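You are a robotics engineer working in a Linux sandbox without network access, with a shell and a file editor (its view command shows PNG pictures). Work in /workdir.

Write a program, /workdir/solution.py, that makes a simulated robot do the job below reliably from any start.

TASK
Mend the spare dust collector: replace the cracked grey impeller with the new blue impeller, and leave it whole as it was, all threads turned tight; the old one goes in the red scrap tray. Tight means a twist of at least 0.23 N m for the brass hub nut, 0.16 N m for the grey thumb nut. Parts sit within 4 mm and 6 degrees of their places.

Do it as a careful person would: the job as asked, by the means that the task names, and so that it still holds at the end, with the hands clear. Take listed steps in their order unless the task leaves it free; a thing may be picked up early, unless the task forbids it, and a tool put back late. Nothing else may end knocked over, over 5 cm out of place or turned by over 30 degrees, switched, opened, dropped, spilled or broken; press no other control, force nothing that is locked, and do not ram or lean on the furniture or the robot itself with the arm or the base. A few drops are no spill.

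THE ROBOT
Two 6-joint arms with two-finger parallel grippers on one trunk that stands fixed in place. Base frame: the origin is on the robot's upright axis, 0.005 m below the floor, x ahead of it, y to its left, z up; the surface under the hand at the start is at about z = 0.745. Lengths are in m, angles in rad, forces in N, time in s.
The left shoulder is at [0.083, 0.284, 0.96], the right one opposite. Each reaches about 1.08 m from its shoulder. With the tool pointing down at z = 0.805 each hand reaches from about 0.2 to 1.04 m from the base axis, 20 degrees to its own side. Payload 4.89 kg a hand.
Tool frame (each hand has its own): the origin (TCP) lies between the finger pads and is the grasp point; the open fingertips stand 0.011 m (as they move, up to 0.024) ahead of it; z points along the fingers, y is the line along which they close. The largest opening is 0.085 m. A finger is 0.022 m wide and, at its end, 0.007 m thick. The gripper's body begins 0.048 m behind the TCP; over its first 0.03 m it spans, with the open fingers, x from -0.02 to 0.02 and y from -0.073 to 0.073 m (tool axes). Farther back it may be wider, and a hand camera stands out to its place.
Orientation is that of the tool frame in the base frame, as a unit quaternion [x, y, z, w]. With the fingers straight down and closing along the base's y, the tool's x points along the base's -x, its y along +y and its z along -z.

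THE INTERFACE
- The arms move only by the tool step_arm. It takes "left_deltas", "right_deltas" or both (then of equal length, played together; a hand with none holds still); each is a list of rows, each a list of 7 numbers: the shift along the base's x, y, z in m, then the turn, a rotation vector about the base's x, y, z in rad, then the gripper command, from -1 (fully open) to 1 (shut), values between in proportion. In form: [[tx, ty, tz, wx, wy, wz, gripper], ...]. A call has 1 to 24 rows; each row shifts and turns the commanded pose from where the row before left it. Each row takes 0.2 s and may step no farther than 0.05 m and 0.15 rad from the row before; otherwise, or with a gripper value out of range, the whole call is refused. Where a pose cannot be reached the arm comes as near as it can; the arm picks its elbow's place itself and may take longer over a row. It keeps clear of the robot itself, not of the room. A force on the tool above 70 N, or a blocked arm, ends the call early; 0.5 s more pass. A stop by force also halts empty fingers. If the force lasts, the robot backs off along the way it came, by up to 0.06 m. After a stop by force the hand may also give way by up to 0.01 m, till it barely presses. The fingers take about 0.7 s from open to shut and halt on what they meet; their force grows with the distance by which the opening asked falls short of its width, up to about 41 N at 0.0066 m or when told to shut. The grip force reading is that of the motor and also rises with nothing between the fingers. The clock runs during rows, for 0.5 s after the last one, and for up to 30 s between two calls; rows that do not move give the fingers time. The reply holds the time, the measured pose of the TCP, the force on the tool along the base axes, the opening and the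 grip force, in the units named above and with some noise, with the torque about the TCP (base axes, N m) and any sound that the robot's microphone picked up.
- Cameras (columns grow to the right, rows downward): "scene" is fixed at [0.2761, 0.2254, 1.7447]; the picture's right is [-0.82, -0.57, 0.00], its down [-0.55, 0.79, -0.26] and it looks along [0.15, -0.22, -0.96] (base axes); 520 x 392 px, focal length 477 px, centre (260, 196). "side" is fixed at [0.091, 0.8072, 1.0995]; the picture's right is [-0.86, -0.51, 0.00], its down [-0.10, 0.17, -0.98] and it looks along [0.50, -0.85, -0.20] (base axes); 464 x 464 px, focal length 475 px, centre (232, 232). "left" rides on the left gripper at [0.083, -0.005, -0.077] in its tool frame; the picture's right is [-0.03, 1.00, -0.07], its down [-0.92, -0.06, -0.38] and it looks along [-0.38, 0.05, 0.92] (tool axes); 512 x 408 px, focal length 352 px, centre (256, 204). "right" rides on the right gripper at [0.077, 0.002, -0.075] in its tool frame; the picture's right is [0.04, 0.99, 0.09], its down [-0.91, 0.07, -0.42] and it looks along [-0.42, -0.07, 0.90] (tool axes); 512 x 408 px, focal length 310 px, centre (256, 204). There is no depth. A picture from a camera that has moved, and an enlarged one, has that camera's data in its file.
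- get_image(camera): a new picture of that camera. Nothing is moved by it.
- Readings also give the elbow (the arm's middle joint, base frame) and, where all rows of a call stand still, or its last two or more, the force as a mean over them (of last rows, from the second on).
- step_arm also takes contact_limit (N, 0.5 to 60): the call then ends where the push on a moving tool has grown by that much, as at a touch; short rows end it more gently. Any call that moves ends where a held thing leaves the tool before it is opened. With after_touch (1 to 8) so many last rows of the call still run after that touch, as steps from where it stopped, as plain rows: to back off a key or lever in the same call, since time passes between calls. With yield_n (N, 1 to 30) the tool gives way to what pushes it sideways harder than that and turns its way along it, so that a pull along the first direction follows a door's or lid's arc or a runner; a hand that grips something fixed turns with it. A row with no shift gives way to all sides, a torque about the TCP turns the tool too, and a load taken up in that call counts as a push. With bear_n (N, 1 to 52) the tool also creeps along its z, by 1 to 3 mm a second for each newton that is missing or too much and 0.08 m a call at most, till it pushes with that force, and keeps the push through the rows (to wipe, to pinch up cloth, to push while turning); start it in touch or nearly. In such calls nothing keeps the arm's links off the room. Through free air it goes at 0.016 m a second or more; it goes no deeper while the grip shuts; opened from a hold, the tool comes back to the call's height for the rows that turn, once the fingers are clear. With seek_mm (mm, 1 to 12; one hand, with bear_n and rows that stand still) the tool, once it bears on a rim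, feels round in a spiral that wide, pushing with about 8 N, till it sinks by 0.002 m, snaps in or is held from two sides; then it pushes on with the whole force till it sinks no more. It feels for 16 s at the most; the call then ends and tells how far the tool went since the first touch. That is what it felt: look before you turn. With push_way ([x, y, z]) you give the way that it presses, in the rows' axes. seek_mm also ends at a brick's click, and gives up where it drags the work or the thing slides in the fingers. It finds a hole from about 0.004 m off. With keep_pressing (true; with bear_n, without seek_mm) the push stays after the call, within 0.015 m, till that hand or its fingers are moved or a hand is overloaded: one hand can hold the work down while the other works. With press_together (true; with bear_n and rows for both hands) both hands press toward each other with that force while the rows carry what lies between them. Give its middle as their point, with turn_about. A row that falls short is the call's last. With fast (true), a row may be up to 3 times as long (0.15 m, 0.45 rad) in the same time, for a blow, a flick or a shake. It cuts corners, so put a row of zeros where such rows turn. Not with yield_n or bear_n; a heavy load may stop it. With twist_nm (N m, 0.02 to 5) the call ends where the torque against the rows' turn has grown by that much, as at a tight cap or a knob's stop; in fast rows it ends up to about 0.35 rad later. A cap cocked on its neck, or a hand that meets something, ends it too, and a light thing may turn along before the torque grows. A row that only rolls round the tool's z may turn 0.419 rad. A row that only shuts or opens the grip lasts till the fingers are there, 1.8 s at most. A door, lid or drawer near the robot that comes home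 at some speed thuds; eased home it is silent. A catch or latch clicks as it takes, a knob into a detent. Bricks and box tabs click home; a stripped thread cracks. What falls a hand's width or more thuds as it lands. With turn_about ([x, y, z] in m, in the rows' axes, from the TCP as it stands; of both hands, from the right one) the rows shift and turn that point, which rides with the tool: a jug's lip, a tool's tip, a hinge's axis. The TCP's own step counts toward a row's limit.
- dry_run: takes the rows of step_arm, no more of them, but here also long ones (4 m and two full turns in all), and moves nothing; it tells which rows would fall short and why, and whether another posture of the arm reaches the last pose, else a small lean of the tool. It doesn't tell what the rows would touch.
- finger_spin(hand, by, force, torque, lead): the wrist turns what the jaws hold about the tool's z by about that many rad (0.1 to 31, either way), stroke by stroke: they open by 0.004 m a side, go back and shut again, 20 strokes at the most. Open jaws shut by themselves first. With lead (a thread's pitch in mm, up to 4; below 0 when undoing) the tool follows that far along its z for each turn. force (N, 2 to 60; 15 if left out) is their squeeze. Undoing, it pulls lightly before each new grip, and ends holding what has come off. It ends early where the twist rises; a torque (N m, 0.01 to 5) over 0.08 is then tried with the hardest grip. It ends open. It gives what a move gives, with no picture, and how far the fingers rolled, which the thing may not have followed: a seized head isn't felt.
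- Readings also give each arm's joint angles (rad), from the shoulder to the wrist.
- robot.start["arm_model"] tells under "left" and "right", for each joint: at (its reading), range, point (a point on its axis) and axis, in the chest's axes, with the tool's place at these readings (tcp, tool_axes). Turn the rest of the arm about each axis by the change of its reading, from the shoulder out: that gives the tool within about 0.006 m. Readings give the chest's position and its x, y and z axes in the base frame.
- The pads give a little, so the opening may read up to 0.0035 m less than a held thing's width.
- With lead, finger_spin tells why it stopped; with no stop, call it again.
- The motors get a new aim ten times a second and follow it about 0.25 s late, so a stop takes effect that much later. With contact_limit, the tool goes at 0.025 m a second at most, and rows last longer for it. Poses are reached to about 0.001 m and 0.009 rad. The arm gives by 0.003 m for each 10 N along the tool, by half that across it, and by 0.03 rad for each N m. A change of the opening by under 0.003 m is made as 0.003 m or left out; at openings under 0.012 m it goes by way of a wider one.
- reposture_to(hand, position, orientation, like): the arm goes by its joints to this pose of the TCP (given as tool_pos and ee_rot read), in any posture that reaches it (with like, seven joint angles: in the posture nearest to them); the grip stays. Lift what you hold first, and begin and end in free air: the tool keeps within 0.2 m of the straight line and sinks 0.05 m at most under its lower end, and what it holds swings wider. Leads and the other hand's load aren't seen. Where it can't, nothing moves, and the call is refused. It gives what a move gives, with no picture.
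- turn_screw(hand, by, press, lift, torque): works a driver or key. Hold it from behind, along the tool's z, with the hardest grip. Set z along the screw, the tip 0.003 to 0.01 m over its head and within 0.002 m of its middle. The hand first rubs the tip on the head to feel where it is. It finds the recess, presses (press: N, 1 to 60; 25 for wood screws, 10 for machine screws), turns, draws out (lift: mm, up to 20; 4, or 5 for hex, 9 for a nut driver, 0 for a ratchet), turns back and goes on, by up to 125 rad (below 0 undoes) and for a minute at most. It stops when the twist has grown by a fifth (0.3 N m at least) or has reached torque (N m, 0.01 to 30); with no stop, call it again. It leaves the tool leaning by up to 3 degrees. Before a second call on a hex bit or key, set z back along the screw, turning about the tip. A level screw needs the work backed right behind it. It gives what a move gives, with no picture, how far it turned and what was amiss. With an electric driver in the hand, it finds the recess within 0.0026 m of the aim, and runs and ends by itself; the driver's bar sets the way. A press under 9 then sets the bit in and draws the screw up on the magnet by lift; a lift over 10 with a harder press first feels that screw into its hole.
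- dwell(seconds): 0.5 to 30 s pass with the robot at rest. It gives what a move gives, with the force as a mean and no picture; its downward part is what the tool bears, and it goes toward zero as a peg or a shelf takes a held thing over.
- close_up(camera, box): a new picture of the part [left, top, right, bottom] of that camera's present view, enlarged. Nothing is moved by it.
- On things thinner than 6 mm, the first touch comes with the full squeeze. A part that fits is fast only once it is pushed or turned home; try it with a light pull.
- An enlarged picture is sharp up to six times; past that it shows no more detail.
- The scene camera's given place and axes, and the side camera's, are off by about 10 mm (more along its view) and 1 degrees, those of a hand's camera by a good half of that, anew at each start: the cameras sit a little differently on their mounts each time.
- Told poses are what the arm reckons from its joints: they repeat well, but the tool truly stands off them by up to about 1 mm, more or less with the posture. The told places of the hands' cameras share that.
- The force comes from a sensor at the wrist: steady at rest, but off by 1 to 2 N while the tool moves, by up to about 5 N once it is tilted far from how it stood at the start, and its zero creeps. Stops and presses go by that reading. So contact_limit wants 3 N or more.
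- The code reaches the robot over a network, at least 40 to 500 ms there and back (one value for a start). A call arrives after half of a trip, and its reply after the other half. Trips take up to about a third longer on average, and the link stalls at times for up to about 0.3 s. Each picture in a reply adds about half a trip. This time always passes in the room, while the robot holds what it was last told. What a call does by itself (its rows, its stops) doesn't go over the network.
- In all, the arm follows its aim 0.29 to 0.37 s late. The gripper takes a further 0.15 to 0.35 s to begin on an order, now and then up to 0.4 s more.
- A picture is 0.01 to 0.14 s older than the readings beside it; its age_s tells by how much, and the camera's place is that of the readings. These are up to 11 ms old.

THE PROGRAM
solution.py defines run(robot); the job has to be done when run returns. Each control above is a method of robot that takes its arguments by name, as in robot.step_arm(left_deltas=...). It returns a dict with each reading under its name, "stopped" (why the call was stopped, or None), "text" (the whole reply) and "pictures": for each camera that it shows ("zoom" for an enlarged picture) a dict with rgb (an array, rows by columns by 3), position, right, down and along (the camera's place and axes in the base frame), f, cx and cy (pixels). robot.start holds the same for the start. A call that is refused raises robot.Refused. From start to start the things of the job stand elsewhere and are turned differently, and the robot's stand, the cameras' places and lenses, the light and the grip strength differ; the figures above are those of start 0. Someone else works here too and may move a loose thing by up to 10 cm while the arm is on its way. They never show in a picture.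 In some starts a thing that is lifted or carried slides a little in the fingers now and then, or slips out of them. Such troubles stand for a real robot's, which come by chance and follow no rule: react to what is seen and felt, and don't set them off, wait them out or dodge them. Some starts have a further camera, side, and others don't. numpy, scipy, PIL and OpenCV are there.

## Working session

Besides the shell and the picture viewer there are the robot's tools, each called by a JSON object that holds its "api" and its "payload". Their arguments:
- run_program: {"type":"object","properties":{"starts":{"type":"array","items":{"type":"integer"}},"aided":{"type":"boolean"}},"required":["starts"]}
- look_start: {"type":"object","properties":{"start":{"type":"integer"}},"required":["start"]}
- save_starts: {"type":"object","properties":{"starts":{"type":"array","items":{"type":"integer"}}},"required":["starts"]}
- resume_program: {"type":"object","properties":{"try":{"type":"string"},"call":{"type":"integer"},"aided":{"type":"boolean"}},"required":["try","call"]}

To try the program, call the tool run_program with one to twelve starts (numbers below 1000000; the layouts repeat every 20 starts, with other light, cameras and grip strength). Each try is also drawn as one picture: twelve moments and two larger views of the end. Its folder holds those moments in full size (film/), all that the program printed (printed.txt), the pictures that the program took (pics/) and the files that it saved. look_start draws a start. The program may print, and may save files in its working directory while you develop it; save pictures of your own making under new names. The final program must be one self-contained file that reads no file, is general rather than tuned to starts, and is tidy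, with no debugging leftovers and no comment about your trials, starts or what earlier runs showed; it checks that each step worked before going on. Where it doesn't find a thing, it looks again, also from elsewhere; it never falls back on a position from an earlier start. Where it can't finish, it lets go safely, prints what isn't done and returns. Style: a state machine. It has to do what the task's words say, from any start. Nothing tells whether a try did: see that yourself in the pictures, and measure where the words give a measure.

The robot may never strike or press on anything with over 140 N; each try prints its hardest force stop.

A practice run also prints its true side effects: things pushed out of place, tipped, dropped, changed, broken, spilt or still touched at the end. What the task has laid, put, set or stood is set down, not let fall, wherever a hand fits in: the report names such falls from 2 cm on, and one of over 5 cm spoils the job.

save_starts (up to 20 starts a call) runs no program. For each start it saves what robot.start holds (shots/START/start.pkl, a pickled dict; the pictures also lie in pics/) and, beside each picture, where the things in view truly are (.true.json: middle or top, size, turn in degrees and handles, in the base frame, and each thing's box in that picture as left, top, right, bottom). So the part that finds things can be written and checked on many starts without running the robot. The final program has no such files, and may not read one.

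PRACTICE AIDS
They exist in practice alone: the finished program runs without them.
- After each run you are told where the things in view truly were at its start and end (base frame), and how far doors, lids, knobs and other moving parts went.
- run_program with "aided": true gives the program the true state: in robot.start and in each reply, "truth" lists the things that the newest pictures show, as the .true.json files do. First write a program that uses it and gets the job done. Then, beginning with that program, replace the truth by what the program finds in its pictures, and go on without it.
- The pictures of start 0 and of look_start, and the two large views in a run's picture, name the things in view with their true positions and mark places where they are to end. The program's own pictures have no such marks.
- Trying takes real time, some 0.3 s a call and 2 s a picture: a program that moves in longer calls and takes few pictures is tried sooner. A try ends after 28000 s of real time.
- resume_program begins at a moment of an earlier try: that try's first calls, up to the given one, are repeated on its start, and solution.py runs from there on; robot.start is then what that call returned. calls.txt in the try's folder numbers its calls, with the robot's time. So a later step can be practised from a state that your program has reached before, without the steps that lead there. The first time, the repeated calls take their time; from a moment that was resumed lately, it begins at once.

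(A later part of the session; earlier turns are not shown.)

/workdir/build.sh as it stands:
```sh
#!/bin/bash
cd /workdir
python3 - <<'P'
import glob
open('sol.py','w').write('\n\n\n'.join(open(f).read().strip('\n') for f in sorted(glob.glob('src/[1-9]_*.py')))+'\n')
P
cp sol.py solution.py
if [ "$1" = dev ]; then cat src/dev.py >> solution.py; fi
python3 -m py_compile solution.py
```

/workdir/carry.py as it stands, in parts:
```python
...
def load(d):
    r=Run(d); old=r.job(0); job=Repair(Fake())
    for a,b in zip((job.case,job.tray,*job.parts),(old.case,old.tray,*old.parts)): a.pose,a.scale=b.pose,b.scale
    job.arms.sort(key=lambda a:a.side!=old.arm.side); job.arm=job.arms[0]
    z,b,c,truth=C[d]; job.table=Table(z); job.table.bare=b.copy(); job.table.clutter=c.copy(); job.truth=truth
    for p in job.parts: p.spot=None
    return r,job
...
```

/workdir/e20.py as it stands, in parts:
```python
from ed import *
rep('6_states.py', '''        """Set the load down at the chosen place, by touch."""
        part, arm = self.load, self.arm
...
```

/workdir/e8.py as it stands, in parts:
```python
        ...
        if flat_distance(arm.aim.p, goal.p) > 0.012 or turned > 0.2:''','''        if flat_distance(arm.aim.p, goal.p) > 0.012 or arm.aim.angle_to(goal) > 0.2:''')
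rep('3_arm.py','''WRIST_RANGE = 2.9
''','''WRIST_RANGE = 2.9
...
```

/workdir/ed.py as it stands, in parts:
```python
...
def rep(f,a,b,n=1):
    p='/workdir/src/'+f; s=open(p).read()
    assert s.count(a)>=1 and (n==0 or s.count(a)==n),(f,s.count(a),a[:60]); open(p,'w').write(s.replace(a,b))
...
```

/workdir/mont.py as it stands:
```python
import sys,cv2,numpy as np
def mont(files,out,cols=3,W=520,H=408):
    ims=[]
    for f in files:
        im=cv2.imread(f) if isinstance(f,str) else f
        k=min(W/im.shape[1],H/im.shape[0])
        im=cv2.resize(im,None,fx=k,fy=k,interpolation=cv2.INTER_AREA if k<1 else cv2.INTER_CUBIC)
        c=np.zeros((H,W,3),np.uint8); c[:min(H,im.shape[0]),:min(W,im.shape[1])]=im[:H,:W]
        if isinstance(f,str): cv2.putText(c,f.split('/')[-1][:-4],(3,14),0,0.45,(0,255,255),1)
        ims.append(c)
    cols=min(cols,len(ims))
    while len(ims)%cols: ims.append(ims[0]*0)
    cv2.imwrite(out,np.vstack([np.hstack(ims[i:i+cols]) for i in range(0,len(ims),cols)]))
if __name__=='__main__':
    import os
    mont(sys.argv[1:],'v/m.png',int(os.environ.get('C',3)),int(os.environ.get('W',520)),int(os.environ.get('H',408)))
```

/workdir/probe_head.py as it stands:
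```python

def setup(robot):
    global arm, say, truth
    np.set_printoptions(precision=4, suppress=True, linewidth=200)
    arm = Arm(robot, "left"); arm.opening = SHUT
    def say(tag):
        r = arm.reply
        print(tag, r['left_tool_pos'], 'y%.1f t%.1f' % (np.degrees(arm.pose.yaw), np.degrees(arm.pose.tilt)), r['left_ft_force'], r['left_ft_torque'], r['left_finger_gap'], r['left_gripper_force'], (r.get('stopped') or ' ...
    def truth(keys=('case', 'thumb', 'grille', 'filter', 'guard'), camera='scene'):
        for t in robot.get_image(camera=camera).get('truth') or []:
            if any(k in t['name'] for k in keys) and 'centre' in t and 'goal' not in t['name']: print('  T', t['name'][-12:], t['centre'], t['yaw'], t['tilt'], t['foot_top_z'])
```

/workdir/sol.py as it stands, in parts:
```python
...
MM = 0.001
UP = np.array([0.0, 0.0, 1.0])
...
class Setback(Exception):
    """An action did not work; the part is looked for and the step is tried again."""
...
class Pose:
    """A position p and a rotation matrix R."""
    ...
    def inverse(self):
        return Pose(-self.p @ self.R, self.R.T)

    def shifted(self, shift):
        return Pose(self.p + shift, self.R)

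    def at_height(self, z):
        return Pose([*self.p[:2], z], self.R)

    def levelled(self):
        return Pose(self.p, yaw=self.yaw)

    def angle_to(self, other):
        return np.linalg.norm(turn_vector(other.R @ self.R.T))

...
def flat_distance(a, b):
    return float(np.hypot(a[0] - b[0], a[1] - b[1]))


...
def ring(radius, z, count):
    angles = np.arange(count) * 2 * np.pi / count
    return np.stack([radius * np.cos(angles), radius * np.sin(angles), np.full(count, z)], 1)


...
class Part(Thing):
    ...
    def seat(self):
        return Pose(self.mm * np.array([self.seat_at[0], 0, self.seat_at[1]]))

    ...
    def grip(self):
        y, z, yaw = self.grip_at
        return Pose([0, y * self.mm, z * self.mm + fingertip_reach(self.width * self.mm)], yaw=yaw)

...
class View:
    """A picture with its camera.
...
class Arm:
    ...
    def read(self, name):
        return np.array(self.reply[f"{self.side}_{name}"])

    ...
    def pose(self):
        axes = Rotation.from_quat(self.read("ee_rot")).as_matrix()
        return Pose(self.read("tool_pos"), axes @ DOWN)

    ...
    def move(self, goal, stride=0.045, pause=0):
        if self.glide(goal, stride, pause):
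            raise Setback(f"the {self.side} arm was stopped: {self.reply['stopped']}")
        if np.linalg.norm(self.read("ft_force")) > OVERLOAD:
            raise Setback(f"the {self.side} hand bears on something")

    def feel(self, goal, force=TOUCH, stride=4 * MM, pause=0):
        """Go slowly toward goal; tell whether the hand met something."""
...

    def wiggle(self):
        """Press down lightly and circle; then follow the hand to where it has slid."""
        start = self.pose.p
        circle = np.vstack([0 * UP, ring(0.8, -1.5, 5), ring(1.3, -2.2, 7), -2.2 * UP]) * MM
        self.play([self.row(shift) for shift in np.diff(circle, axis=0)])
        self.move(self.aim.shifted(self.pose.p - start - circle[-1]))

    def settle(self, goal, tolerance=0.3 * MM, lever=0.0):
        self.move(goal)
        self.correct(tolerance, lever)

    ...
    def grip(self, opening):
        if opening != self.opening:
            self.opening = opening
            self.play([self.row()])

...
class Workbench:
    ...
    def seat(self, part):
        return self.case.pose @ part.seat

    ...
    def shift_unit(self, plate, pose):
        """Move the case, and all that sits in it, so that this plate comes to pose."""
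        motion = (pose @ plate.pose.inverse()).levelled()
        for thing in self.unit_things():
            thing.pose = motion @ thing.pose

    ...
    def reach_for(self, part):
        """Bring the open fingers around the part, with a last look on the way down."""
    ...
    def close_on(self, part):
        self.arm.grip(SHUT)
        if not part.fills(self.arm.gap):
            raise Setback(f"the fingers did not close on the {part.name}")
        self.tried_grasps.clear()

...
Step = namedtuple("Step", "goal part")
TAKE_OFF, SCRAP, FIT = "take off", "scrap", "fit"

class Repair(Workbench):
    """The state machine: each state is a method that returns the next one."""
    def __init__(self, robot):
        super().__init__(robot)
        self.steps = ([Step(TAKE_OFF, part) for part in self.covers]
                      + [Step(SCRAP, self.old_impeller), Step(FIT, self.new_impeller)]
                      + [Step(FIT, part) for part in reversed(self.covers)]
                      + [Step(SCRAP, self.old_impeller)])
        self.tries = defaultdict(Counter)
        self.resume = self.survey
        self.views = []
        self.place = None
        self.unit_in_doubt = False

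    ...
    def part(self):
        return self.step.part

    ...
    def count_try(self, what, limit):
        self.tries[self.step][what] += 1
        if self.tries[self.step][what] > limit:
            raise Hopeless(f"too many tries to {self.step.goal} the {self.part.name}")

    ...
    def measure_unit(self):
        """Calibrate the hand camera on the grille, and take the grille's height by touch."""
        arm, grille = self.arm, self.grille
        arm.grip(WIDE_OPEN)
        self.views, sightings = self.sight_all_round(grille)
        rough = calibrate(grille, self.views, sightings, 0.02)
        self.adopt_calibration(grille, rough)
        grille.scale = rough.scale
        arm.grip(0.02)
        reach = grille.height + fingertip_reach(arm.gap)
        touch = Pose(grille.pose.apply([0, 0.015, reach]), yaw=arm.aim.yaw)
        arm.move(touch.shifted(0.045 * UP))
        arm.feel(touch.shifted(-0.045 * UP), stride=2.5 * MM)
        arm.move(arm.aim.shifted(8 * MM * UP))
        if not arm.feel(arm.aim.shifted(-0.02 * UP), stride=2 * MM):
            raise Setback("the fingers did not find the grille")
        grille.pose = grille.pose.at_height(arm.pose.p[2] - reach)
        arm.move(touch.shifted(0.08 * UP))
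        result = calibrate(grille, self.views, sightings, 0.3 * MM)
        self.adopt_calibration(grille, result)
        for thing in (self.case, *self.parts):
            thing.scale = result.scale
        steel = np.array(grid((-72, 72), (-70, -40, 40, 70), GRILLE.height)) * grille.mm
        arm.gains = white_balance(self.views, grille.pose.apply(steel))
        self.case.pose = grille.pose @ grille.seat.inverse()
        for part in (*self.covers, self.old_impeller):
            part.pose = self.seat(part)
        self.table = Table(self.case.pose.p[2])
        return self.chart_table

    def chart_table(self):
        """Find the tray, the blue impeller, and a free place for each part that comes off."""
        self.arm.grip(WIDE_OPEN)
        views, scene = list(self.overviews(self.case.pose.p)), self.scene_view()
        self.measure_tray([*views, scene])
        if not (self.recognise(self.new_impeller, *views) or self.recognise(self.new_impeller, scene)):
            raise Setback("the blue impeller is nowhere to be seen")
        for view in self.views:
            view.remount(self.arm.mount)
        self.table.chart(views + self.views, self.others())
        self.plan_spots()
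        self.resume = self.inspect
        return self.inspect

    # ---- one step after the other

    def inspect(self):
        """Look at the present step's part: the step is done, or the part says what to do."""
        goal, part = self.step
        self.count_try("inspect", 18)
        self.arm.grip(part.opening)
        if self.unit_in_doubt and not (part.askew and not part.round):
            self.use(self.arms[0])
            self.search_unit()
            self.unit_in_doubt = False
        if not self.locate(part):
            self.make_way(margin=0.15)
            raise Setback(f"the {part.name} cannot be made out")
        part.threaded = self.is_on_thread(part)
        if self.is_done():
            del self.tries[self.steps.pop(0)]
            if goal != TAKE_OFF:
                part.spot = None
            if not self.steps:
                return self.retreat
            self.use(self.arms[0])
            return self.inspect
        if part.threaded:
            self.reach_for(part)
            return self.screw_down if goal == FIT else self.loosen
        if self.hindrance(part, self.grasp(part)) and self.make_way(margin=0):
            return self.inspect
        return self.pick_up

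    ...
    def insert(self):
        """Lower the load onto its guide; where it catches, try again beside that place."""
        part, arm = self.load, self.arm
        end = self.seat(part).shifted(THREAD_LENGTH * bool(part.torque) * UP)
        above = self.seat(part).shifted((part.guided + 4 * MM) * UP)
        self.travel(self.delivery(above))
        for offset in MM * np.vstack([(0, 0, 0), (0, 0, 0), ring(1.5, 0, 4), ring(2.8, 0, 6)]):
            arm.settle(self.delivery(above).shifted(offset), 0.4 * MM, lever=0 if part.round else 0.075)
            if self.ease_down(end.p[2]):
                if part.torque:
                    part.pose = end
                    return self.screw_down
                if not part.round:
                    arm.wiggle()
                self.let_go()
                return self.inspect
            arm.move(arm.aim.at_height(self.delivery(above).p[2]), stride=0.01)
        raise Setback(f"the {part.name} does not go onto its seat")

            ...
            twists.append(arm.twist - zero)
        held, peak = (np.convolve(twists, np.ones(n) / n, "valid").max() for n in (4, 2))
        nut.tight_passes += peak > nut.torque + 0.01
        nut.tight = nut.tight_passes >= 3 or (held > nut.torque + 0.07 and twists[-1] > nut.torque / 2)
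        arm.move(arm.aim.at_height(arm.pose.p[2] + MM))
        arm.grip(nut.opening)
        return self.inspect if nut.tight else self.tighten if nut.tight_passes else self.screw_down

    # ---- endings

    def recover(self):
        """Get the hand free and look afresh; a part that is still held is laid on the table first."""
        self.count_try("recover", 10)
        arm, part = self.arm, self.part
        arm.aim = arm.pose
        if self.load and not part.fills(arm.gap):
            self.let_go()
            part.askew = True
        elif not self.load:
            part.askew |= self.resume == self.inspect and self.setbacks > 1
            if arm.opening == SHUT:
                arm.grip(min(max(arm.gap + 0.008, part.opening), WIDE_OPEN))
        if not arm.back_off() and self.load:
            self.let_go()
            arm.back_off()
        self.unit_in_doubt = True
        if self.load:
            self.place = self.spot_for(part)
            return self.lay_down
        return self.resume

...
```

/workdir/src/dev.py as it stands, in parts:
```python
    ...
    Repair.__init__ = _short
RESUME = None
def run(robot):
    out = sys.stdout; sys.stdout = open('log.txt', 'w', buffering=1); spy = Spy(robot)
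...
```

{"api": "resume_program", "payload": {"try": "027_start233", "call": 566, "aided": true}}

```text
start 233: the program ran to its end; ended at 1142 s after 1 calls; force stops 1, the hardest at 81 N; side effects: dc nut is still touched; picture: runs/029_start233/film.png
truly, at the start (base frame, m): spare dust collector case middle [0.546, 0.069, 0.802], turned -70.0 degrees; blue impeller middle [0.366, 0.079, 0.758], turned -170.0 degrees; fan guard middle [0.546, 0.069, 0.823], turned -70.0 degrees; pleated filter cassette middle [0.546, 0.069, 0.834], turned -70.0 degrees; padded grille middle [0.546, 0.069, 0.846], turned -70.0 degrees; grey thumb nut middle [0.52, 0.141, 0.853], turned -70.0 degrees; grey thumb nut middle [0.572, -0.004, 0.853], turned -70.0 degrees; red scrap tray top [0.493, -0.142, 0.751], turned 99.0 degrees; polish remover bottle middle [0.581, 0.276, 0.816], turned -72.0 degrees; red scrap tray middle [0.493, -0.142, 0.762], turned -81.0 degrees; leaflet middle [0.795, 0.136, 0.88], turned -83.0 degrees
truly, at the end (base frame, m): spare dust collector case middle [0.546, 0.068, 0.802], turned -83.0 degrees; blue impeller middle [0.545, 0.07, 0.782], turned 133.0 degrees; fan guard middle [0.547, 0.067, 0.823], turned -83.0 degrees; pleated filter cassette middle [0.546, 0.068, 0.834], turned -82.0 degrees; padded grille middle [0.547, 0.068, 0.846], turned -83.0 degrees; grey thumb nut middle [0.349, -0.041, 0.754], turned -35.0 degrees; grey thumb nut middle [0.556, -0.009, 0.853], turned -152.0 degrees; cracked grey impeller middle [0.493, -0.144, 0.762], turned -63.0 degrees; red scrap tray top [0.493, -0.142, 0.751], turned 99.0 degrees; red scrap tray middle [0.493, -0.142, 0.762], turned -81.0 degrees; leaflet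 middle [0.795, 0.136, 0.88], turned -83.0 degrees; polish remover bottle middle [0.581, 0.276, 0.816], turned -72.0 degrees
start [0.5563, -0.0084, 0.8749] y70.0 t0.1 [-0.4, -1.0, 1.7] [0.16, 0.57, -0.1] 0.0236 88.2 stopped in row 11 (left hand): the torque grew by the amount asked; the commanded pose is now the measured one
left joints allow a turn about the tool's z of: [4.712, -1.222] | stops so far: 1, the hardest at 81 N | stopped in row 11 (left hand): the torque grew by the amount asked; the commanded pose is now the measured one
  T llector case [0.546, 0.068, 0.802] -83.0 0 [0.747, 0.857]
  T fan guard [0.547, 0.067, 0.823] -83.0 0 [0.816, 0.829]
  T ter cassette [0.546, 0.068, 0.834] -82.0 0 [0.825, 0.843]
  T added grille [0.547, 0.068, 0.846] -83.0 0 [0.825, 0.866]
  T ey thumb nut [0.349, -0.041, 0.754] -35.0 0 [0.747, 0.76]
  T ey thumb nut [0.556, -0.009, 0.853] -152.0 0 [0.847, 0.859]
```

{"api": "resume_program", "payload": {"try": "027_start229", "call": 493, "aided": true}}

```text
start 229: the program ran to its end; ended at 896 s after 1 calls; force stops 0; side effects: dc cover is still touched; picture: runs/030_start229/film.png
truly, at the start (base frame, m): spare dust collector case middle [0.424, 0.166, 0.786], turned -71.0 degrees; blue impeller middle [0.377, -0.069, 0.743], turned -142.0 degrees; fan guard middle [0.424, 0.166, 0.807], turned -71.0 degrees; pleated filter cassette middle [0.424, 0.166, 0.818], turned -71.0 degrees; padded grille middle [0.424, 0.166, 0.829], turned -71.0 degrees; grey thumb nut middle [0.4, 0.237, 0.836], turned -71.0 degrees; grey thumb nut middle [0.448, 0.094, 0.836], turned -71.0 degrees; red scrap tray top [0.564, -0.205, 0.736], turned 102.0 degrees; bag of cotton pads middle [0.658, 0.538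, 0.832], turned 173.0 degrees; red scrap tray middle [0.564, -0.205, 0.747], turned -78.0 degrees; leaflet middle [0.779, 0.159, 0.863], turned -70.0 degrees
truly, at the end (base frame, m): spare dust collector case middle [0.422, 0.166, 0.786], turned -71.0 degrees; blue impeller middle [0.42, 0.164, 0.766], turned -143.0 degrees; fan guard middle [0.423, 0.166, 0.807], turned -71.0 degrees; pleated filter cassette middle [0.423, 0.166, 0.818], turned -71.0 degrees; padded grille middle [0.423, 0.166, 0.83], turned -71.0 degrees; grey thumb nut middle [0.309, 0.03, 0.739], turned -44.0 degrees; grey thumb nut middle [0.3, 0.109, 0.739], turned -26.0 degrees; cracked grey impeller middle [0.566, -0.208, 0.747], turned -61.0 degrees; red scrap tray top [0.564, -0.205, 0.736], turned 102.0 degrees; leaflet middle [0.779, 0.159, 0.863], turned -70.0 degrees; red scrap tray middle [0.564, -0.205, 0.747], turned -78.0 degrees
start [0.3725, 0.149, 0.8568] y-71.4 t0.1 [-2.2, -0.1, 2.1] [0.12, 0.16, 0.13] 0.0291 45.8 
left joints allow a turn about the tool's z of: [2.094, -3.84]
  T llector case [0.422, 0.166, 0.786] -71.0 0 [0.732, 0.84]
  T fan guard [0.423, 0.166, 0.807] -71.0 0 [0.8, 0.813]
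  T ter cassette [0.423, 0.166, 0.818] -71.0 0 [0.809, 0.827]
  T added grille [0.423, 0.166, 0.83] -71.0 0 [0.809, 0.851]
  T ey thumb nut [0.309, 0.03, 0.739] -44.0 0 [0.732, 0.745]
  T ey thumb nut [0.3, 0.109, 0.739] -26.0 0 [0.732, 0.745]
```

```bash
cd /workdir
cat > probe29.py <<'EOF'
def run(robot):
    setup(robot)
    say('start')
    for k in range(4):
        arm.move(arm.aim.shifted(-2 * MM * UP)); say('press%d' % k)
    truth(('grille', 'filter', 'guard'))
    arm.move(arm.aim.shifted(6 * MM * UP)); say('up')
    truth(('grille',))
    arm.grip(0.05); say('open')
    arm.move(arm.aim.shifted(50 * MM * UP))
    truth(('grille', 'filter', 'guard'))
    for cam in ('side',):
        try:
            o = robot.get_image(camera=cam)
            b = [t for t in o['truth'] if 'grille' in t['name']][0]['box']
            robot.close_up(camera=cam, box=[b[0] - 5, b[1] - 10, b[2] + 5, b[3] + 20])
        except Exception as e: print(e)
EOF
cat sol.py probe_head.py probe29.py > solution.py; python3 -c "import solution"; grep -n "SEATED" sol.py | head; cat shifts.py
```

```text
25:SEATED = 0.0018             # a part is home within this height of its seat
1844:            if self.load_height() < z + SEATED:
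1848:                return self.load_height() < z + SEATED
import re,glob,sys,collections
tot=collections.Counter(); 
for f in sorted(glob.glob('runs/%s/log.txt'%sys.argv[1])):
    T=open(f).read(); segs=re.split(r'(?m)^STATE ',T)
    for i,s in enumerate(segs):
        if not s.startswith('line_up'): continue
        name=re.match(r'line_up fit (.*?) t=',s)[1]; tot[name]+=1
        F=re.findall(r'fit %s #(\d+) dof(\d) .*?tilt ([\d.]+) sc \S+ sup ([\d.]+) paint ([\d.]+) share ([\d.]+) moved (\[.*?\])'%name,s)
        if not F: continue
        F=[x for x in F if x[0]==F[0][0]]
        sc=lambda x:float(x[3])*min(1,float(x[4])+.25)*min(1,float(x[5])/.25)
        nxt=segs[i+1] if i+1<len(segs) else ''
        n=len(re.findall(r'(?m)^  #',nxt)); sb=re.findall(r'Setback: (.{0,50})',s+nxt)
        if 'nut' in name: 
            if n>14 or sb: print(f[5:-8],name,'calls',n,sb)
            continue
        b=max(F,key=sc)
        if sc(F[0])<0.76 or n>24 or sb: print(f[5:-8],name,'first %.2f'%sc(F[0]),'best dof%s %.2f tilt %s'%(b[1],sc(b),b[2]),nxt[:7],'calls',n,sb)
print(tot)
```

{"api": "resume_program", "payload": {"try": "027_start229", "call": 493, "aided": true}}

```text
start 229: the program ran to its end; ended at 904 s after 11 calls; force stops 0; side effects: none; picture: runs/031_start229/film.png
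truly, at the start (base frame, m): spare dust collector case middle [0.424, 0.166, 0.786], turned -71.0 degrees; blue impeller middle [0.377, -0.069, 0.743], turned -142.0 degrees; fan guard middle [0.424, 0.166, 0.807], turned -71.0 degrees; pleated filter cassette middle [0.424, 0.166, 0.818], turned -71.0 degrees; padded grille middle [0.424, 0.166, 0.829], turned -71.0 degrees; grey thumb nut middle [0.4, 0.237, 0.836], turned -71.0 degrees; grey thumb nut middle [0.448, 0.094, 0.836], turned -71.0 degrees; red scrap tray top [0.564, -0.205, 0.736], turned 102.0 degrees; bag of cotton pads middle [0.658, 0.538, 0.832], turned 173.0 degrees; red scrap tray middle [0.564, -0.205, 0.747], turned -78.0 degrees; leaflet middle [0.779, 0.159, 0.863], turned -70.0 degrees
truly, at the end (base frame, m): spare dust collector case middle [0.422, 0.166, 0.786], turned -71.0 degrees; fan guard middle [0.423, 0.166, 0.807], turned -71.0 degrees; pleated filter cassette middle [0.423, 0.166, 0.818], turned -71.0 degrees; padded grille middle [0.423, 0.166, 0.83], turned -71.0 degrees; grey thumb nut middle [0.309, 0.03, 0.739], turned -44.0 degrees; grey thumb nut middle [0.3, 0.109, 0.739], turned -26.0 degrees; cracked grey impeller middle [0.566, -0.208, 0.747], turned -61.0 degrees; red scrap tray top [0.564, -0.205, 0.736], turned 102.0 degrees; leaflet middle [0.779, 0.159, 0.863], turned -70.0 degrees; red scrap tray middle [0.564, -0.205, 0.747], turned -78.0 degrees
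start [0.3725, 0.149, 0.8568] y-71.4 t0.1 [-2.2, -0.1, 2.1] [0.12, 0.16, 0.13] 0.0291 45.8 
press0 [0.3723, 0.1491, 0.8568] y-71.4 t0.1 [-1.2, 0.5, 6.8] [0.12, 0.12, 0.11] 0.0291 45.9 
press1 [0.3724, 0.149, 0.8568] y-71.4 t0.1 [-4.8, 1.5, 12.9] [0.09, 0.19, 0.14] 0.0291 45.1 
press2 [0.3723, 0.149, 0.8567] y-71.4 t0.3 [-3.7, 1.9, 17.3] [0.08, 0.11, 0.14] 0.0291 45.2 
press3 [0.3723, 0.149, 0.8567] y-71.4 t0.3 [-7.2, 2.5, 21.0] [0.07, 0.1, 0.14] 0.0291 46.6 
  T fan guard [0.423, 0.166, 0.807] -71.0 0 [0.8, 0.813]
  T ter cassette [0.423, 0.166, 0.818] -71.0 0 [0.809, 0.827]
  T added grille [0.423, 0.166, 0.83] -71.0 0 [0.809, 0.851]
up [0.3724, 0.1489, 0.8568] y-71.4 t0.3 [-1.0, 0.7, 7.0] [0.04, 0.11, 0.17] 0.0291 46.1 
  T added grille [0.423, 0.166, 0.83] -71.0 0 [0.809, 0.851]
open [0.3723, 0.1489, 0.8568] y-71.4 t0.1 [0.7, 0.5, 0.8] [-0.08, 0.1, 0.0] 0.0499 0.1 
  T fan guard [0.423, 0.166, 0.807] -71.0 0 [0.8, 0.813]
  T ter cassette [0.423, 0.166, 0.818] -71.0 0 [0.809, 0.827]
  T added grille [0.423, 0.166, 0.83] -71.0 0 [0.809, 0.851]
'box'
```

```bash
cd /workdir; python3 - <<'EOF'
import json,glob
for s in (9,29):
  for f in glob.glob('shots/%d/pics/*scene.true.json'%s):
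    d=json.load(open(f)); d=d if isinstance(d,list) else d.get('things',d)
    for t in d:
        if any(k in t['name'] for k in ('case','grille','filter','guard','thumb')): print(s,{k:v for k,v in t.items() if k in('name','centre','size','foot_top_z')})
print(d[0].keys())
EOF
ls runs/031_start229/pics; sed -n 1,40p src/1_geometry.py; grep -n "^GRILLE\|^FILTER\|^GUARD" -A7 src/1_geometry.py | cut -c1-130
```

```text
9 {'name': 'spare dust collector case', 'centre': [0.424, 0.166, 0.786], 'size': [0.175, 0.175, 0.108], 'foot_top_z': [0.732, 0.84]}
9 {'name': 'fan guard', 'centre': [0.424, 0.166, 0.807], 'size': [0.175, 0.175, 0.013], 'foot_top_z': [0.8, 0.813]}
9 {'name': 'pleated filter cassette', 'centre': [0.424, 0.166, 0.818], 'size': [0.128, 0.128, 0.017], 'foot_top_z': [0.809, 0.827]}
9 {'name': 'padded grille', 'centre': [0.424, 0.166, 0.829], 'size': [0.175, 0.175, 0.04], 'foot_top_z': [0.809, 0.849]}
9 {'name': 'grey thumb nut', 'centre': [0.4, 0.237, 0.836], 'size': [0.023, 0.023, 0.013], 'foot_top_z': [0.83, 0.843]}
9 {'name': 'grey thumb nut', 'centre': [0.448, 0.094, 0.836], 'size': [0.023, 0.023, 0.013], 'foot_top_z': [0.83, 0.843]}
29 {'name': 'spare dust collector case', 'centre': [0.424, 0.166, 0.786], 'size': [0.175, 0.175, 0.108], 'foot_top_z': [0.732, 0.84]}
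29 {'name': 'fan guard', 'centre': [0.424, 0.166, 0.807], 'size': [0.175, 0.175, 0.013], 'foot_top_z': [0.8, 0.813]}
29 {'name': 'pleated filter cassette', 'centre': [0.424, 0.166, 0.818], 'size': [0.128, 0.128, 0.017], 'foot_top_z': [0.809, 0.827]}
29 {'name': 'padded grille', 'centre': [0.424, 0.166, 0.829], 'size': [0.175, 0.175, 0.04], 'foot_top_z': [0.809, 0.849]}
29 {'name': 'grey thumb nut', 'centre': [0.4, 0.237, 0.836], 'size': [0.023, 0.023, 0.013], 'foot_top_z': [0.83, 0.843]}
29 {'name': 'grey thumb nut', 'centre': [0.448, 0.094, 0.836], 'size': [0.023, 0.023, 0.013], 'foot_top_z': [0.83, 0.843]}
dict_keys(['name', 'centre', 'size', 'yaw', 'tilt', 'foot_top_z', 'box'])
551_scene.json
551_scene.png
553_scene.json
553_scene.png
556_scene.json
556_scene.png
557_side.json
557_side.png
"""Replace the impeller of the spare dust collector.

The unit is taken apart from the top (thumb nuts, grille, filter, guard, hub nut,
impeller), the parts are laid on free table, the cracked impeller goes into the
tray, and the unit is built up again with the blue one.  Parts are located by
fitting their outlines to pictures; the hand camera is calibrated on the unit.
"""
import itertools
from collections import Counter, defaultdict, namedtuple

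import cv2
import numpy as np
from scipy import fft, ndimage, optimize
from scipy.spatial.transform import Rotation

MM = 0.001
UP = np.array([0.0, 0.0, 1.0])
NOMINAL_TABLE_Z = 0.745
OVERVIEW = 0.38             # the hand's height over the table for a wide view
LOOSE_THINGS_HEIGHT = 0.12  # what is not known is taken to stand at least so high
TRAY_FLOOR = 0.004
THREAD_LENGTH = 0.0063
RISE_PER_RADIAN = 0.001 / (2 * np.pi)
PRESS = 0.005               # the hand aims so far below a gripped nut to hold the unit down
SEATED = 0.0018             # a part is home within this height of its seat
EDGE_GRIP = 0.02            # the TCP's height over the middle of a nut on edge
TOPPLE = 0.72               # a nut set down at this lean falls flat
MAKESHIFTS = ((0, 0), (0.25, 0), (0, 4), (0.25, 4), (0.5, 0), (0.75, -3))  # (lean in rad, mm aside)


class Setback(Exception):
    """An action did not work; the part is looked for and the step is tried again."""


class Hopeless(Exception):
    """The job cannot be finished."""


# --------------------------------------------------------------------------- geometry

239:GUARD = Shape(
240-    8.4, 120, 2,
241-    ledges=(block(-84.4, 84.4, -84.4, 84.4, 8, 8) + pit(-60, 60, -60.2, 60.2, 7.7, 7.7)[1::2]
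242-            + bar(-4.8, 4.8, 58, 7, 7)),
243-    circles=[(x, 0, 8.2, 3.5) for x in (-STUD_X, STUD_X)],
244-    boxes=(frame(84.35, 61.8, 60.2, 0, 7.8) + [((-4.7, -61, 0), (4.7, 61, 7.8))]
245-           + [((x - 1.9, -61, 3), (x + 1.9, 61, 8.9)) for x in (-51, -38.6, -26, 26, 38.6, 51)]),
246-    paint={"dark": grid((-76, 76), (-70, -40, 40, 70), 8.4) + grid((-40, 0, 40), (-76, 76), 8.4)
--
248:FILTER = Shape(
249-    17, 88, 2,
250-    ledges=(block(-62, 62, -62, 62, 16.6, 15) + pit(-58.2, 58.2, -58.2, 58.2, 16.6, 0)
251-            + bar(-4.5, 4.5, 56, 16.6, 14) + bar(-22.6, 22.6, 56, 16.6, 0)),
252-    boxes=frame(62, 22.7, 58.3, 0, 16.8) + [((-62, -62, 0), (62, 62, 3))],
253-    paint={"green": grid((-60.2, 0, 60.2), (-45, -15, 15, 45), 17)
254-           + grid((-40, -12, 12, 40), (-60.2, 60.2), 17)})
255:GRILLE = Shape(
256-    20, 120, 1,
257-    ledges=(block(-HALF, HALF, -HALF, HALF, 20, 20)
258-            + [((-58, -30, 20), (-58, 66, 20), 0), ((58, 66, 20), (58, -30, 20), 0)]
259-            + [ledge for y in (63.75, 33.75, 3.75, -18.75)
260-               for ledge in pit(-40, 40, y, y + 3.1, 20, 3)[1::2]]),
261-    circles=[(x, 0, 20, 3.2) for x in (-STUD_X, STUD_X)],
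262-    boxes=[((-HALF, -HALF, 0), (HALF, HALF, 20)), ((-52, PAD_Y - 16, 19), (52, PAD_Y + 16, 39))],
```

```bash
cd /workdir; cat > probe29.py <<'EOF'
def run(robot):
    setup(robot)
    o = robot.get_image(camera='side')
    for t in o['truth']:
        if 'grille' in t['name'] or 'case' in t['name']: print(t)
    V = View(o['pictures']['side'], np.zeros(6))
    c = np.array([0.423, 0.166, 0.82])
    p = o['pictures']['side']; d = c - p['position']; u = p['cx'] + p['f'] * (d @ p['right']) / (d @ p['along']); v = p['cy'] + p['f'] * (d @ p['down']) / (d @ p['along'])
    robot.close_up(camera='side', box=[int(u - 85), int(v - 40), int(u + 5), int(v + 40)])
    robot.close_up(camera='side', box=[int(u - 5), int(v - 40), int(u + 85), int(v + 40)])
    arm.move(arm.aim.shifted(-4 * MM * UP)); say('press')
    base = arm.aim; R = base.R
    for d in ((2, 0), (-2, 0), (0, 2), (0, -2), (0, 0)):
        arm.move(base.shifted(R @ (d[0] * MM, d[1] * MM, 0))); say('shift %s' % (d,))
    C = Pose(c)
    for a in (0.02, -0.02, 0):
        arm.move(C @ Pose(yaw=a) @ C.inverse() @ base); say('twist %s' % a)
    truth(('grille', 'case'))
    arm.move(base.shifted(10 * MM * UP)); say('lift')
    truth(('grille', 'case', 'filter'))
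    arm.feel(base.shifted(-4 * MM * UP), stride=2 * MM); say('feel')
    truth(('grille', 'case', 'filter'))
EOF
cat sol.py probe_head.py probe29.py > solution.py; python3 -c "import solution"
```

```text
(no output)
```

{"api": "resume_program", "payload": {"try": "027_start229", "call": 493, "aided": true}}

```text
start 229: the program ran to its end; ended at 907 s after 17 calls; force stops 0; side effects: dc cover is still touched; picture: runs/032_start229/film.png
truly, at the start (base frame, m): spare dust collector case middle [0.424, 0.166, 0.786], turned -71.0 degrees; blue impeller middle [0.377, -0.069, 0.743], turned -142.0 degrees; fan guard middle [0.424, 0.166, 0.807], turned -71.0 degrees; pleated filter cassette middle [0.424, 0.166, 0.818], turned -71.0 degrees; padded grille middle [0.424, 0.166, 0.829], turned -71.0 degrees; grey thumb nut middle [0.4, 0.237, 0.836], turned -71.0 degrees; grey thumb nut middle [0.448, 0.094, 0.836], turned -71.0 degrees; red scrap tray top [0.564, -0.205, 0.736], turned 102.0 degrees; bag of cotton pads middle [0.658, 0.538, 0.832], turned 173.0 degrees; red scrap tray middle [0.564, -0.205, 0.747], turned -78.0 degrees; leaflet middle [0.779, 0.159, 0.863], turned -70.0 degrees
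truly, at the end (base frame, m): spare dust collector case middle [0.422, 0.166, 0.786], turned -71.0 degrees; fan guard middle [0.423, 0.166, 0.807], turned -71.0 degrees; pleated filter cassette middle [0.423, 0.166, 0.818], turned -71.0 degrees; padded grille middle [0.423, 0.166, 0.83], turned -72.0 degrees; grey thumb nut middle [0.309, 0.03, 0.739], turned -44.0 degrees; grey thumb nut middle [0.3, 0.109, 0.739], turned -26.0 degrees; cracked grey impeller middle [0.566, -0.208, 0.747], turned -61.0 degrees; red scrap tray top [0.564, -0.205, 0.736], turned 102.0 degrees; leaflet middle [0.779, 0.159, 0.863], turned -70.0 degrees; red scrap tray middle [0.564, -0.205, 0.747], turned -78.0 degrees
{'name': 'spare dust collector case', 'centre': [0.422, 0.166, 0.786], 'size': [0.175, 0.175, 0.108], 'yaw': -71.0, 'tilt': 0, 'foot_top_z': [0.732, 0.84]}
{'name': 'padded grille', 'centre': [0.423, 0.166, 0.83], 'size': [0.175, 0.175, 0.04], 'yaw': -71.0, 'tilt': 0, 'foot_top_z': [0.809, 0.851]}
press [0.3723, 0.149, 0.8568] y-71.4 t0.3 [-2.4, 1.3, 11.8] [0.06, 0.12, 0.14] 0.0291 45.7 
shift (2, 0) [0.3728, 0.148, 0.8561] y-71.3 t0.3 [-0.2, 1.4, 5.0] [0.22, 0.3, -0.02] 0.0291 46.3 
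shift (-2, 0) [0.372, 0.1502, 0.8559] y-71.4 t0.3 [-1.6, -3.5, 11.0] [0.43, 0.33, 0.3] 0.0291 45.7 
shift (0, 2) [0.372, 0.1503, 0.8559] y-71.4 t0.3 [-11.2, 1.4, 11.5] [-0.07, -0.09, 0.38] 0.0291 45.9 
shift (0, -2) [0.3721, 0.1485, 0.8561] y-71.6 t0.3 [2.2, 1.2, 8.1] [0.26, 0.4, -0.06] 0.0291 45.9 
shift (0, 0) [0.3725, 0.1485, 0.8559] y-71.6 t0.3 [-1.5, -1.8, 6.8] [-0.02, -0.13, 0.17] 0.0291 45.9 
twist 0.02 [0.3728, 0.148, 0.8559] y-71.0 t0.3 [-4.7, 2.0, 13.6] [0.43, 0.65, -0.06] 0.0291 45.1 
twist -0.02 [0.3725, 0.1487, 0.8557] y-71.6 t0.3 [-3.1, -4.2, 8.6] [0.01, 0.11, 0.34] 0.0291 45.6 
twist 0 [0.3724, 0.1488, 0.8557] y-71.6 t0.2 [-1.9, -0.2, 5.9] [-0.03, -0.63, -0.06] 0.0291 45.5 
  T llector case [0.422, 0.166, 0.786] -71.0 0 [0.732, 0.84]
  T added grille [0.423, 0.165, 0.829] -71.0 0 [0.809, 0.849]
lift [0.3723, 0.1487, 0.8624] y-71.7 t0.3 [0.4, 0.0, -0.9] [-0.03, 0.11, -0.02] 0.0291 45.9 
  T llector case [0.422, 0.166, 0.786] -71.0 0 [0.732, 0.84]
  T ter cassette [0.423, 0.166, 0.818] -71.0 0 [0.809, 0.827]
  T added grille [0.423, 0.165, 0.836] -72.0 0 [0.815, 0.856]
feel [0.3723, 0.1491, 0.8569] y-71.6 t0.5 [0.1, 0.1, -0.1] [-0.05, 0.08, 0.0] 0.0291 45.7 stopped in row 6 (left hand): the force on the tool changed by as much as was asked; the commanded pose now lies on the row's line, as far along as the tool got
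  T llector case [0.422, 0.166, 0.786] -71.0 0 [0.732, 0.84]
  T ter cassette [0.423, 0.166, 0.818] -71.0 0 [0.809, 0.827]
  T added grille [0.423, 0.166, 0.83] -72.0 0 [0.81, 0.851]
```

```bash
cd /workdir; ls runs/032_start229/pics; C=2 W=600 H=540 python3 mont.py runs/032_start229/pics/*zoom*.png
```

```text
547_side.json
547_side.png
548_zoom.json
548_zoom.png
549_zoom.json
549_zoom.png
559_scene.json
559_scene.png
561_scene.json
561_scene.png
563_scene.json
563_scene.png
```

View /workdir/v/m.png

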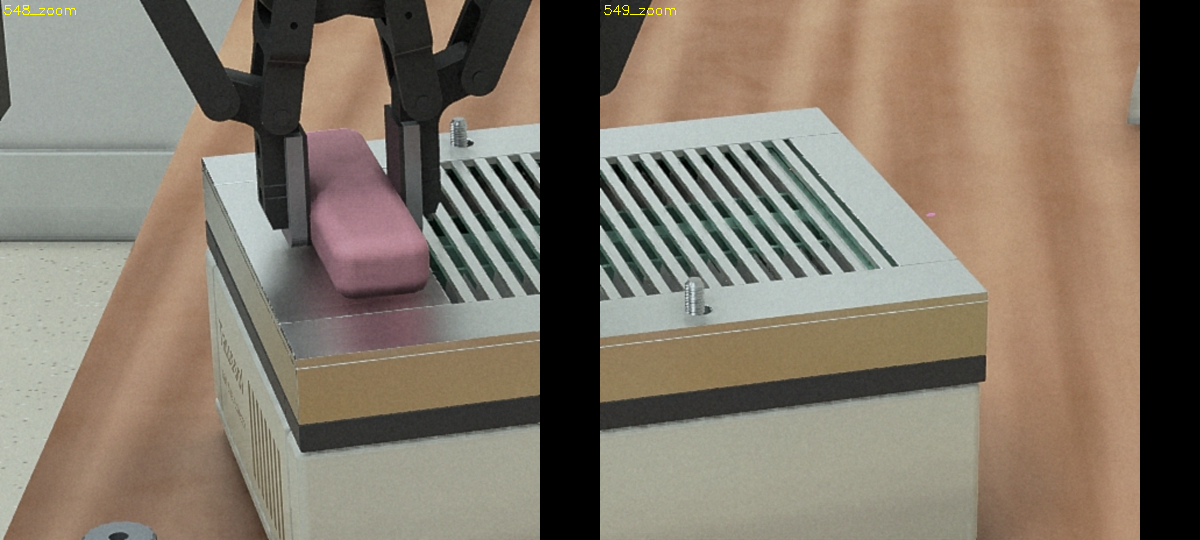

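```bash
cd /workdir
cat > e21.py <<'EOF'
from ed import *
rep('3_arm.py', '''    def wiggle(self):
        """Press down lightly and circle; then follow the hand to where it has slid."""
        start = self.pose.p
        circle = np.vstack([0 * UP, ring(0.8, -1.5, 5), ring(1.3, -2.2, 7), -2.2 * UP]) * MM
''', '''    def wiggle(self, vigour=1.0):
        """Press down lightly and circle; then follow the hand to where it has slid."""
        start = self.pose.p
        circle = np.vstack([0 * UP, ring(0.8, -1.5, 5), ring(1.3, -2.2, 7), -2.2 * UP]) * vigour * MM
''')
rep('6_states.py', '''                if not part.round:
                    arm.wiggle()
''', '''                if not part.round:
                    arm.wiggle(vigour=2.0 if part is self.grille else 1.0)
''')
EOF
python3 e21.py; ./build.sh
cat > probe29.py <<'EOF'
def run(robot):
    setup(robot)
    base = arm.aim
    rng = np.random.default_rng(1)
    for k in range(8):
        arm.wiggle(2.0); say('wiggled')
        truth(('grille',))
        arm.move(arm.aim.shifted(7 * MM * UP))
        arm.settle(base.shifted(6 * MM * UP + np.append(rng.normal(0, .7, 2), 0) * MM), 0.4 * MM)
        arm.feel(arm.aim.shifted(-14 * MM * UP), stride=2.4 * MM); print('touch', arm.pose.p)
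        truth(('grille',))
EOF
cat sol.py probe_head.py probe29.py > solution.py; python3 -c "import solution"
```

```text
(no output)
```

{"api": "resume_program", "payload": {"try": "027_start229", "call": 493, "aided": true}}

```text
start 229: the program ran to its end; ended at 967 s after 65 calls; force stops 0; side effects: dc cover is still touched; picture: runs/033_start229/film.png
truly, at the start (base frame, m): spare dust collector case middle [0.424, 0.166, 0.786], turned -71.0 degrees; blue impeller middle [0.377, -0.069, 0.743], turned -142.0 degrees; fan guard middle [0.424, 0.166, 0.807], turned -71.0 degrees; pleated filter cassette middle [0.424, 0.166, 0.818], turned -71.0 degrees; padded grille middle [0.424, 0.166, 0.829], turned -71.0 degrees; grey thumb nut middle [0.4, 0.237, 0.836], turned -71.0 degrees; grey thumb nut middle [0.448, 0.094, 0.836], turned -71.0 degrees; red scrap tray top [0.564, -0.205, 0.736], turned 102.0 degrees; bag of cotton pads middle [0.658, 0.538, 0.832], turned 173.0 degrees; red scrap tray middle [0.564, -0.205, 0.747], turned -78.0 degrees; leaflet middle [0.779, 0.159, 0.863], turned -70.0 degrees
truly, at the end (base frame, m): spare dust collector case middle [0.423, 0.166, 0.786], turned -71.0 degrees; fan guard middle [0.424, 0.166, 0.807], turned -71.0 degrees; pleated filter cassette middle [0.423, 0.166, 0.818], turned -71.0 degrees; padded grille middle [0.423, 0.166, 0.83], turned -71.0 degrees; grey thumb nut middle [0.309, 0.03, 0.739], turned -44.0 degrees; grey thumb nut middle [0.3, 0.109, 0.739], turned -26.0 degrees; cracked grey impeller middle [0.566, -0.208, 0.747], turned -61.0 degrees; red scrap tray top [0.564, -0.205, 0.736], turned 102.0 degrees; leaflet middle [0.779, 0.159,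 0.863], turned -70.0 degrees; red scrap tray middle [0.564, -0.205, 0.747], turned -78.0 degrees
wiggled [0.373, 0.1484, 0.856] y-71.4 t0.3 [-4.3, -0.2, 2.3] [-0.24, -0.08, 0.07] 0.0291 45.7 
  T added grille [0.423, 0.165, 0.829] -71.0 0 [0.809, 0.85]
touch [0.3727 0.1494 0.8606]
  T added grille [0.423, 0.167, 0.834] -71.0 0 [0.813, 0.855]
wiggled [0.3731, 0.1495, 0.8562] y-71.4 t0.1 [-1.5, -0.6, 0.3] [-0.11, 0.08, -0.06] 0.0291 45.9 
  T added grille [0.424, 0.167, 0.83] -71.0 0 [0.809, 0.85]
touch [0.3731 0.1483 0.857 ]
  T added grille [0.424, 0.165, 0.831] -71.0 0 [0.81, 0.852]
wiggled [0.3725, 0.1482, 0.8557] y-71.3 t0.2 [-0.3, 1.0, 2.4] [0.12, 0.14, 0.06] 0.0291 45.7 
  T added grille [0.423, 0.165, 0.829] -71.0 0 [0.809, 0.85]
touch [0.3735 0.1486 0.8571]
  T added grille [0.424, 0.166, 0.83] -71.0 0 [0.81, 0.851]
wiggled [0.3734, 0.1482, 0.856] y-71.4 t0.1 [0.3, 0.1, 0.5] [-0.06, -0.14, 0.02] 0.0291 45.4 
  T added grille [0.424, 0.165, 0.829] -71.0 0 [0.809, 0.85]
touch [0.3716 0.1494 0.8558]
  T added grille [0.422, 0.167, 0.829] -71.0 0 [0.809, 0.85]
wiggled [0.3724, 0.1487, 0.8556] y-71.4 t0.2 [0.1, 0.1, 0.8] [-0.04, -0.05, 0.01] 0.0291 45.7 
  T added grille [0.423, 0.166, 0.829] -71.0 0 [0.809, 0.85]
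touch [0.3729 0.149  0.8567]
  T added grille [0.423, 0.166, 0.831] -71.0 0 [0.81, 0.852]
wiggled [0.3731, 0.148, 0.8555] y-71.2 t0.2 [-0.4, 0.5, 1.8] [0.17, 0.1, 0.13] 0.0291 45.8 
  T added grille [0.424, 0.165, 0.829] -71.0 0 [0.809, 0.85]
touch [0.3721 0.1502 0.8556]
  T added grille [0.423, 0.167, 0.829] -71.0 0 [0.809, 0.85]
wiggled [0.3728, 0.148, 0.8553] y-71.0 t0.1 [0.3, 0.8, 1.2] [0.01, -0.07, 0.03] 0.0291 45.9 
  T added grille [0.423, 0.165, 0.829] -71.0 0 [0.809, 0.85]
touch [0.3716 0.1487 0.8553]
  T added grille [0.422, 0.166, 0.829] -71.0 0 [0.809, 0.85]
wiggled [0.372, 0.148, 0.8549] y-71.4 t0.2 [0.1, 0.3, 1.7] [0.07, 0.0, 0.04] 0.0291 46.1 
  T added grille [0.423, 0.165, 0.829] -71.0 0 [0.809, 0.85]
touch [0.3723 0.1487 0.8559]
  T added grille [0.423, 0.166, 0.83] -71.0 0 [0.809, 0.851]
```

```bash
cd /workdir; ./build.sh
cat > creep.py <<'EOF'
import re,glob,sys,numpy as np
rows=[]
for f in sorted(glob.glob('runs/%s/log.txt'%sys.argv[1])):
    T=open(f).read()
    g=[float(x) for x in re.findall(r' g 0\.02[0-4]\d* ([\d.]+)',T)]
    C=[(np.array(eval(a)),float(b)) for a,b in re.findall(r'T spare dust collector case (\[.*?\]) (\S+)',T)]
    if not C or not g: continue
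    ch=[np.hypot(float(a),float(b)) for a,b in re.findall(r' w-0\.06 .*? T \[(\S+), (\S+),',T)]
    jump=max([(np.linalg.norm(b[0]-a[0]),b[1]-a[1]) for a,b in zip(C,C[1:])],default=(0,0))
    rows.append((np.median([x for x in g if x>20]),f[5:-8],np.mean(ch) if ch else 0,C[-1][1]-C[0][1],np.linalg.norm(C[-1][0]-C[0][0])*1e3,jump))
rows.sort()
print(len(rows),np.percentile([r[0] for r in rows],[0,10,25,50,75,90,100]))
for r in rows:
    if r[0]>78 or abs(r[3])>5 or r[4]>15: print('%.0f %s chat %.2f dyaw %.0f d %.0f jump %.0f/%.0f'%(*r[:5],r[5][0]*1e3,r[5][1]))
EOF
python3 creep.py '0[12][4569]_*'
```

```text
55 [30.8  42.03 47.8  56.7  80.65 91.1  96.7 ]
81 016_start123 chat 0.44 dyaw -1 d 2 jump 2/-1
81 015_start103 chat 0.56 dyaw -1 d 3 jump 3/0
81 024_start186 chat 0.00 dyaw 2 d 2 jump 1/1
82 019_start144 chat 0.62 dyaw -6 d 4 jump 4/0
85 016_start116 chat 0.43 dyaw -1 d 1 jump 2/0
85 024_start188 chat 0.14 dyaw 0 d 1 jump 1/1
86 016_start122 chat 0.29 dyaw -1 d 3 jump 2/0
87 015_start101 chat 0.38 dyaw -1 d 2 jump 1/0
89 016_start125 chat 0.50 dyaw -2 d 4 jump 2/0
93 026_start212 chat 0.49 dyaw -3 d 2 jump 3/-1
94 015_start109 chat 0.23 dyaw -2 d 1 jump 3/0
96 016_start118 chat 0.28 dyaw 0 d 1 jump 1/0
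96 024_start187 chat 0.00 dyaw 1 d 2 jump 3/1
97 026_start205 chat 0.60 dyaw -1 d 2 jump 2/-1
97 026_start207 chat 0.28 dyaw 0 d 1 jump 1/0
```

```bash
cd /workdir; cat > e22.py <<'EOF'
from ed import *
f='6_states.py'
rep(f,'''TAKE_OFF, SCRAP, FIT = "take off", "scrap", "fit"''','''TAKE_OFF, SCRAP, FIT, STRAIGHTEN = "take off", "scrap", "fit", "straighten the unit by"''')
rep(f,'''                      + [Step(SCRAP, self.old_impeller)])
''','''                      + [Step(STRAIGHTEN, self.grille), Step(SCRAP, self.old_impeller)])
''')
rep(f,'''        self.place = None
''','''        self.home, self.place = None, None
''')
rep(f,'''        self.case.pose = grille.pose @ grille.seat.inverse()
''','''        self.home = self.case.pose = grille.pose @ grille.seat.inverse()
''')
rep(f,'''            return self.inspect
        if part.threaded:
''','''            return self.inspect
        if goal == STRAIGHTEN:
            return self.straighten
        if part.threaded:
''')
rep(f,'''        goal, part = self.step
        if part.askew:
            return False
''','''        goal, part = self.step
        if goal == STRAIGHTEN:
            unit_pose = self.case.pose
            return unit_pose.angle_to(self.home) < 0.25 and flat_distance(unit_pose.p, self.home.p) < 0.03
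        if part.askew:
            return False
''')
rep(f,'''    # ---- endings

''','''    # ---- endings

    def straighten(self):
        """Take the closed unit by its pad and slide it back to where it stood."""
        arm = self.arm
        self.count_try("straighten", 3)
        self.reach_for(self.grille)
        self.close_on(self.grille)
        held = arm.pose.inverse() @ self.case.pose
        arm.feel(self.home @ held.inverse(), force=12)
        self.shift_unit(self.case, (arm.pose @ held).levelled().at_height(self.table.z))
        arm.grip(self.grille.opening)
        return self.inspect

''')
rep('dev.py','''RESUME = None
''','''TURNED = 1
if TURNED:
    _chart = Repair.chart_table
    def _ct(self):
        self.fake = np.random.default_rng().random() < 0.5; self.tipped = set(); print('The FAKE', self.fake)
        if self.fake: self.home = self.case.pose @ Pose([0, 0.01, 0], yaw=0.35)
        return _chart(self)
    _ct.__name__ = 'chart_table'; Repair.chart_table = _ct
    _ch = Repair.check_hold
    def _chk(self, view):
        _ch(self, view)
        if self.fake and self.load.name in ('grille', 'blue impeller') and self.load.name not in self.tipped:
            self.tipped.add(self.load.name); raise Setback('FAKE tip')
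    Repair.check_hold = _chk
RESUME = None
''')
EOF
python3 e22.py; grep -n "def levelled" -A3 src/1_geometry.py; grep -n "def angle_to" -A3 src/1_geometry.py; ./build.sh dev; python3 -c "import solution"; awk 'length>110' sol.py
```

```text
79:    def levelled(self):
80-        return Pose(self.p, yaw=self.yaw)
81-
82-    def angle_to(self, other):
82:    def angle_to(self, other):
83-        return np.linalg.norm(turn_vector(other.R @ self.R.T))
84-
85-    @property
```

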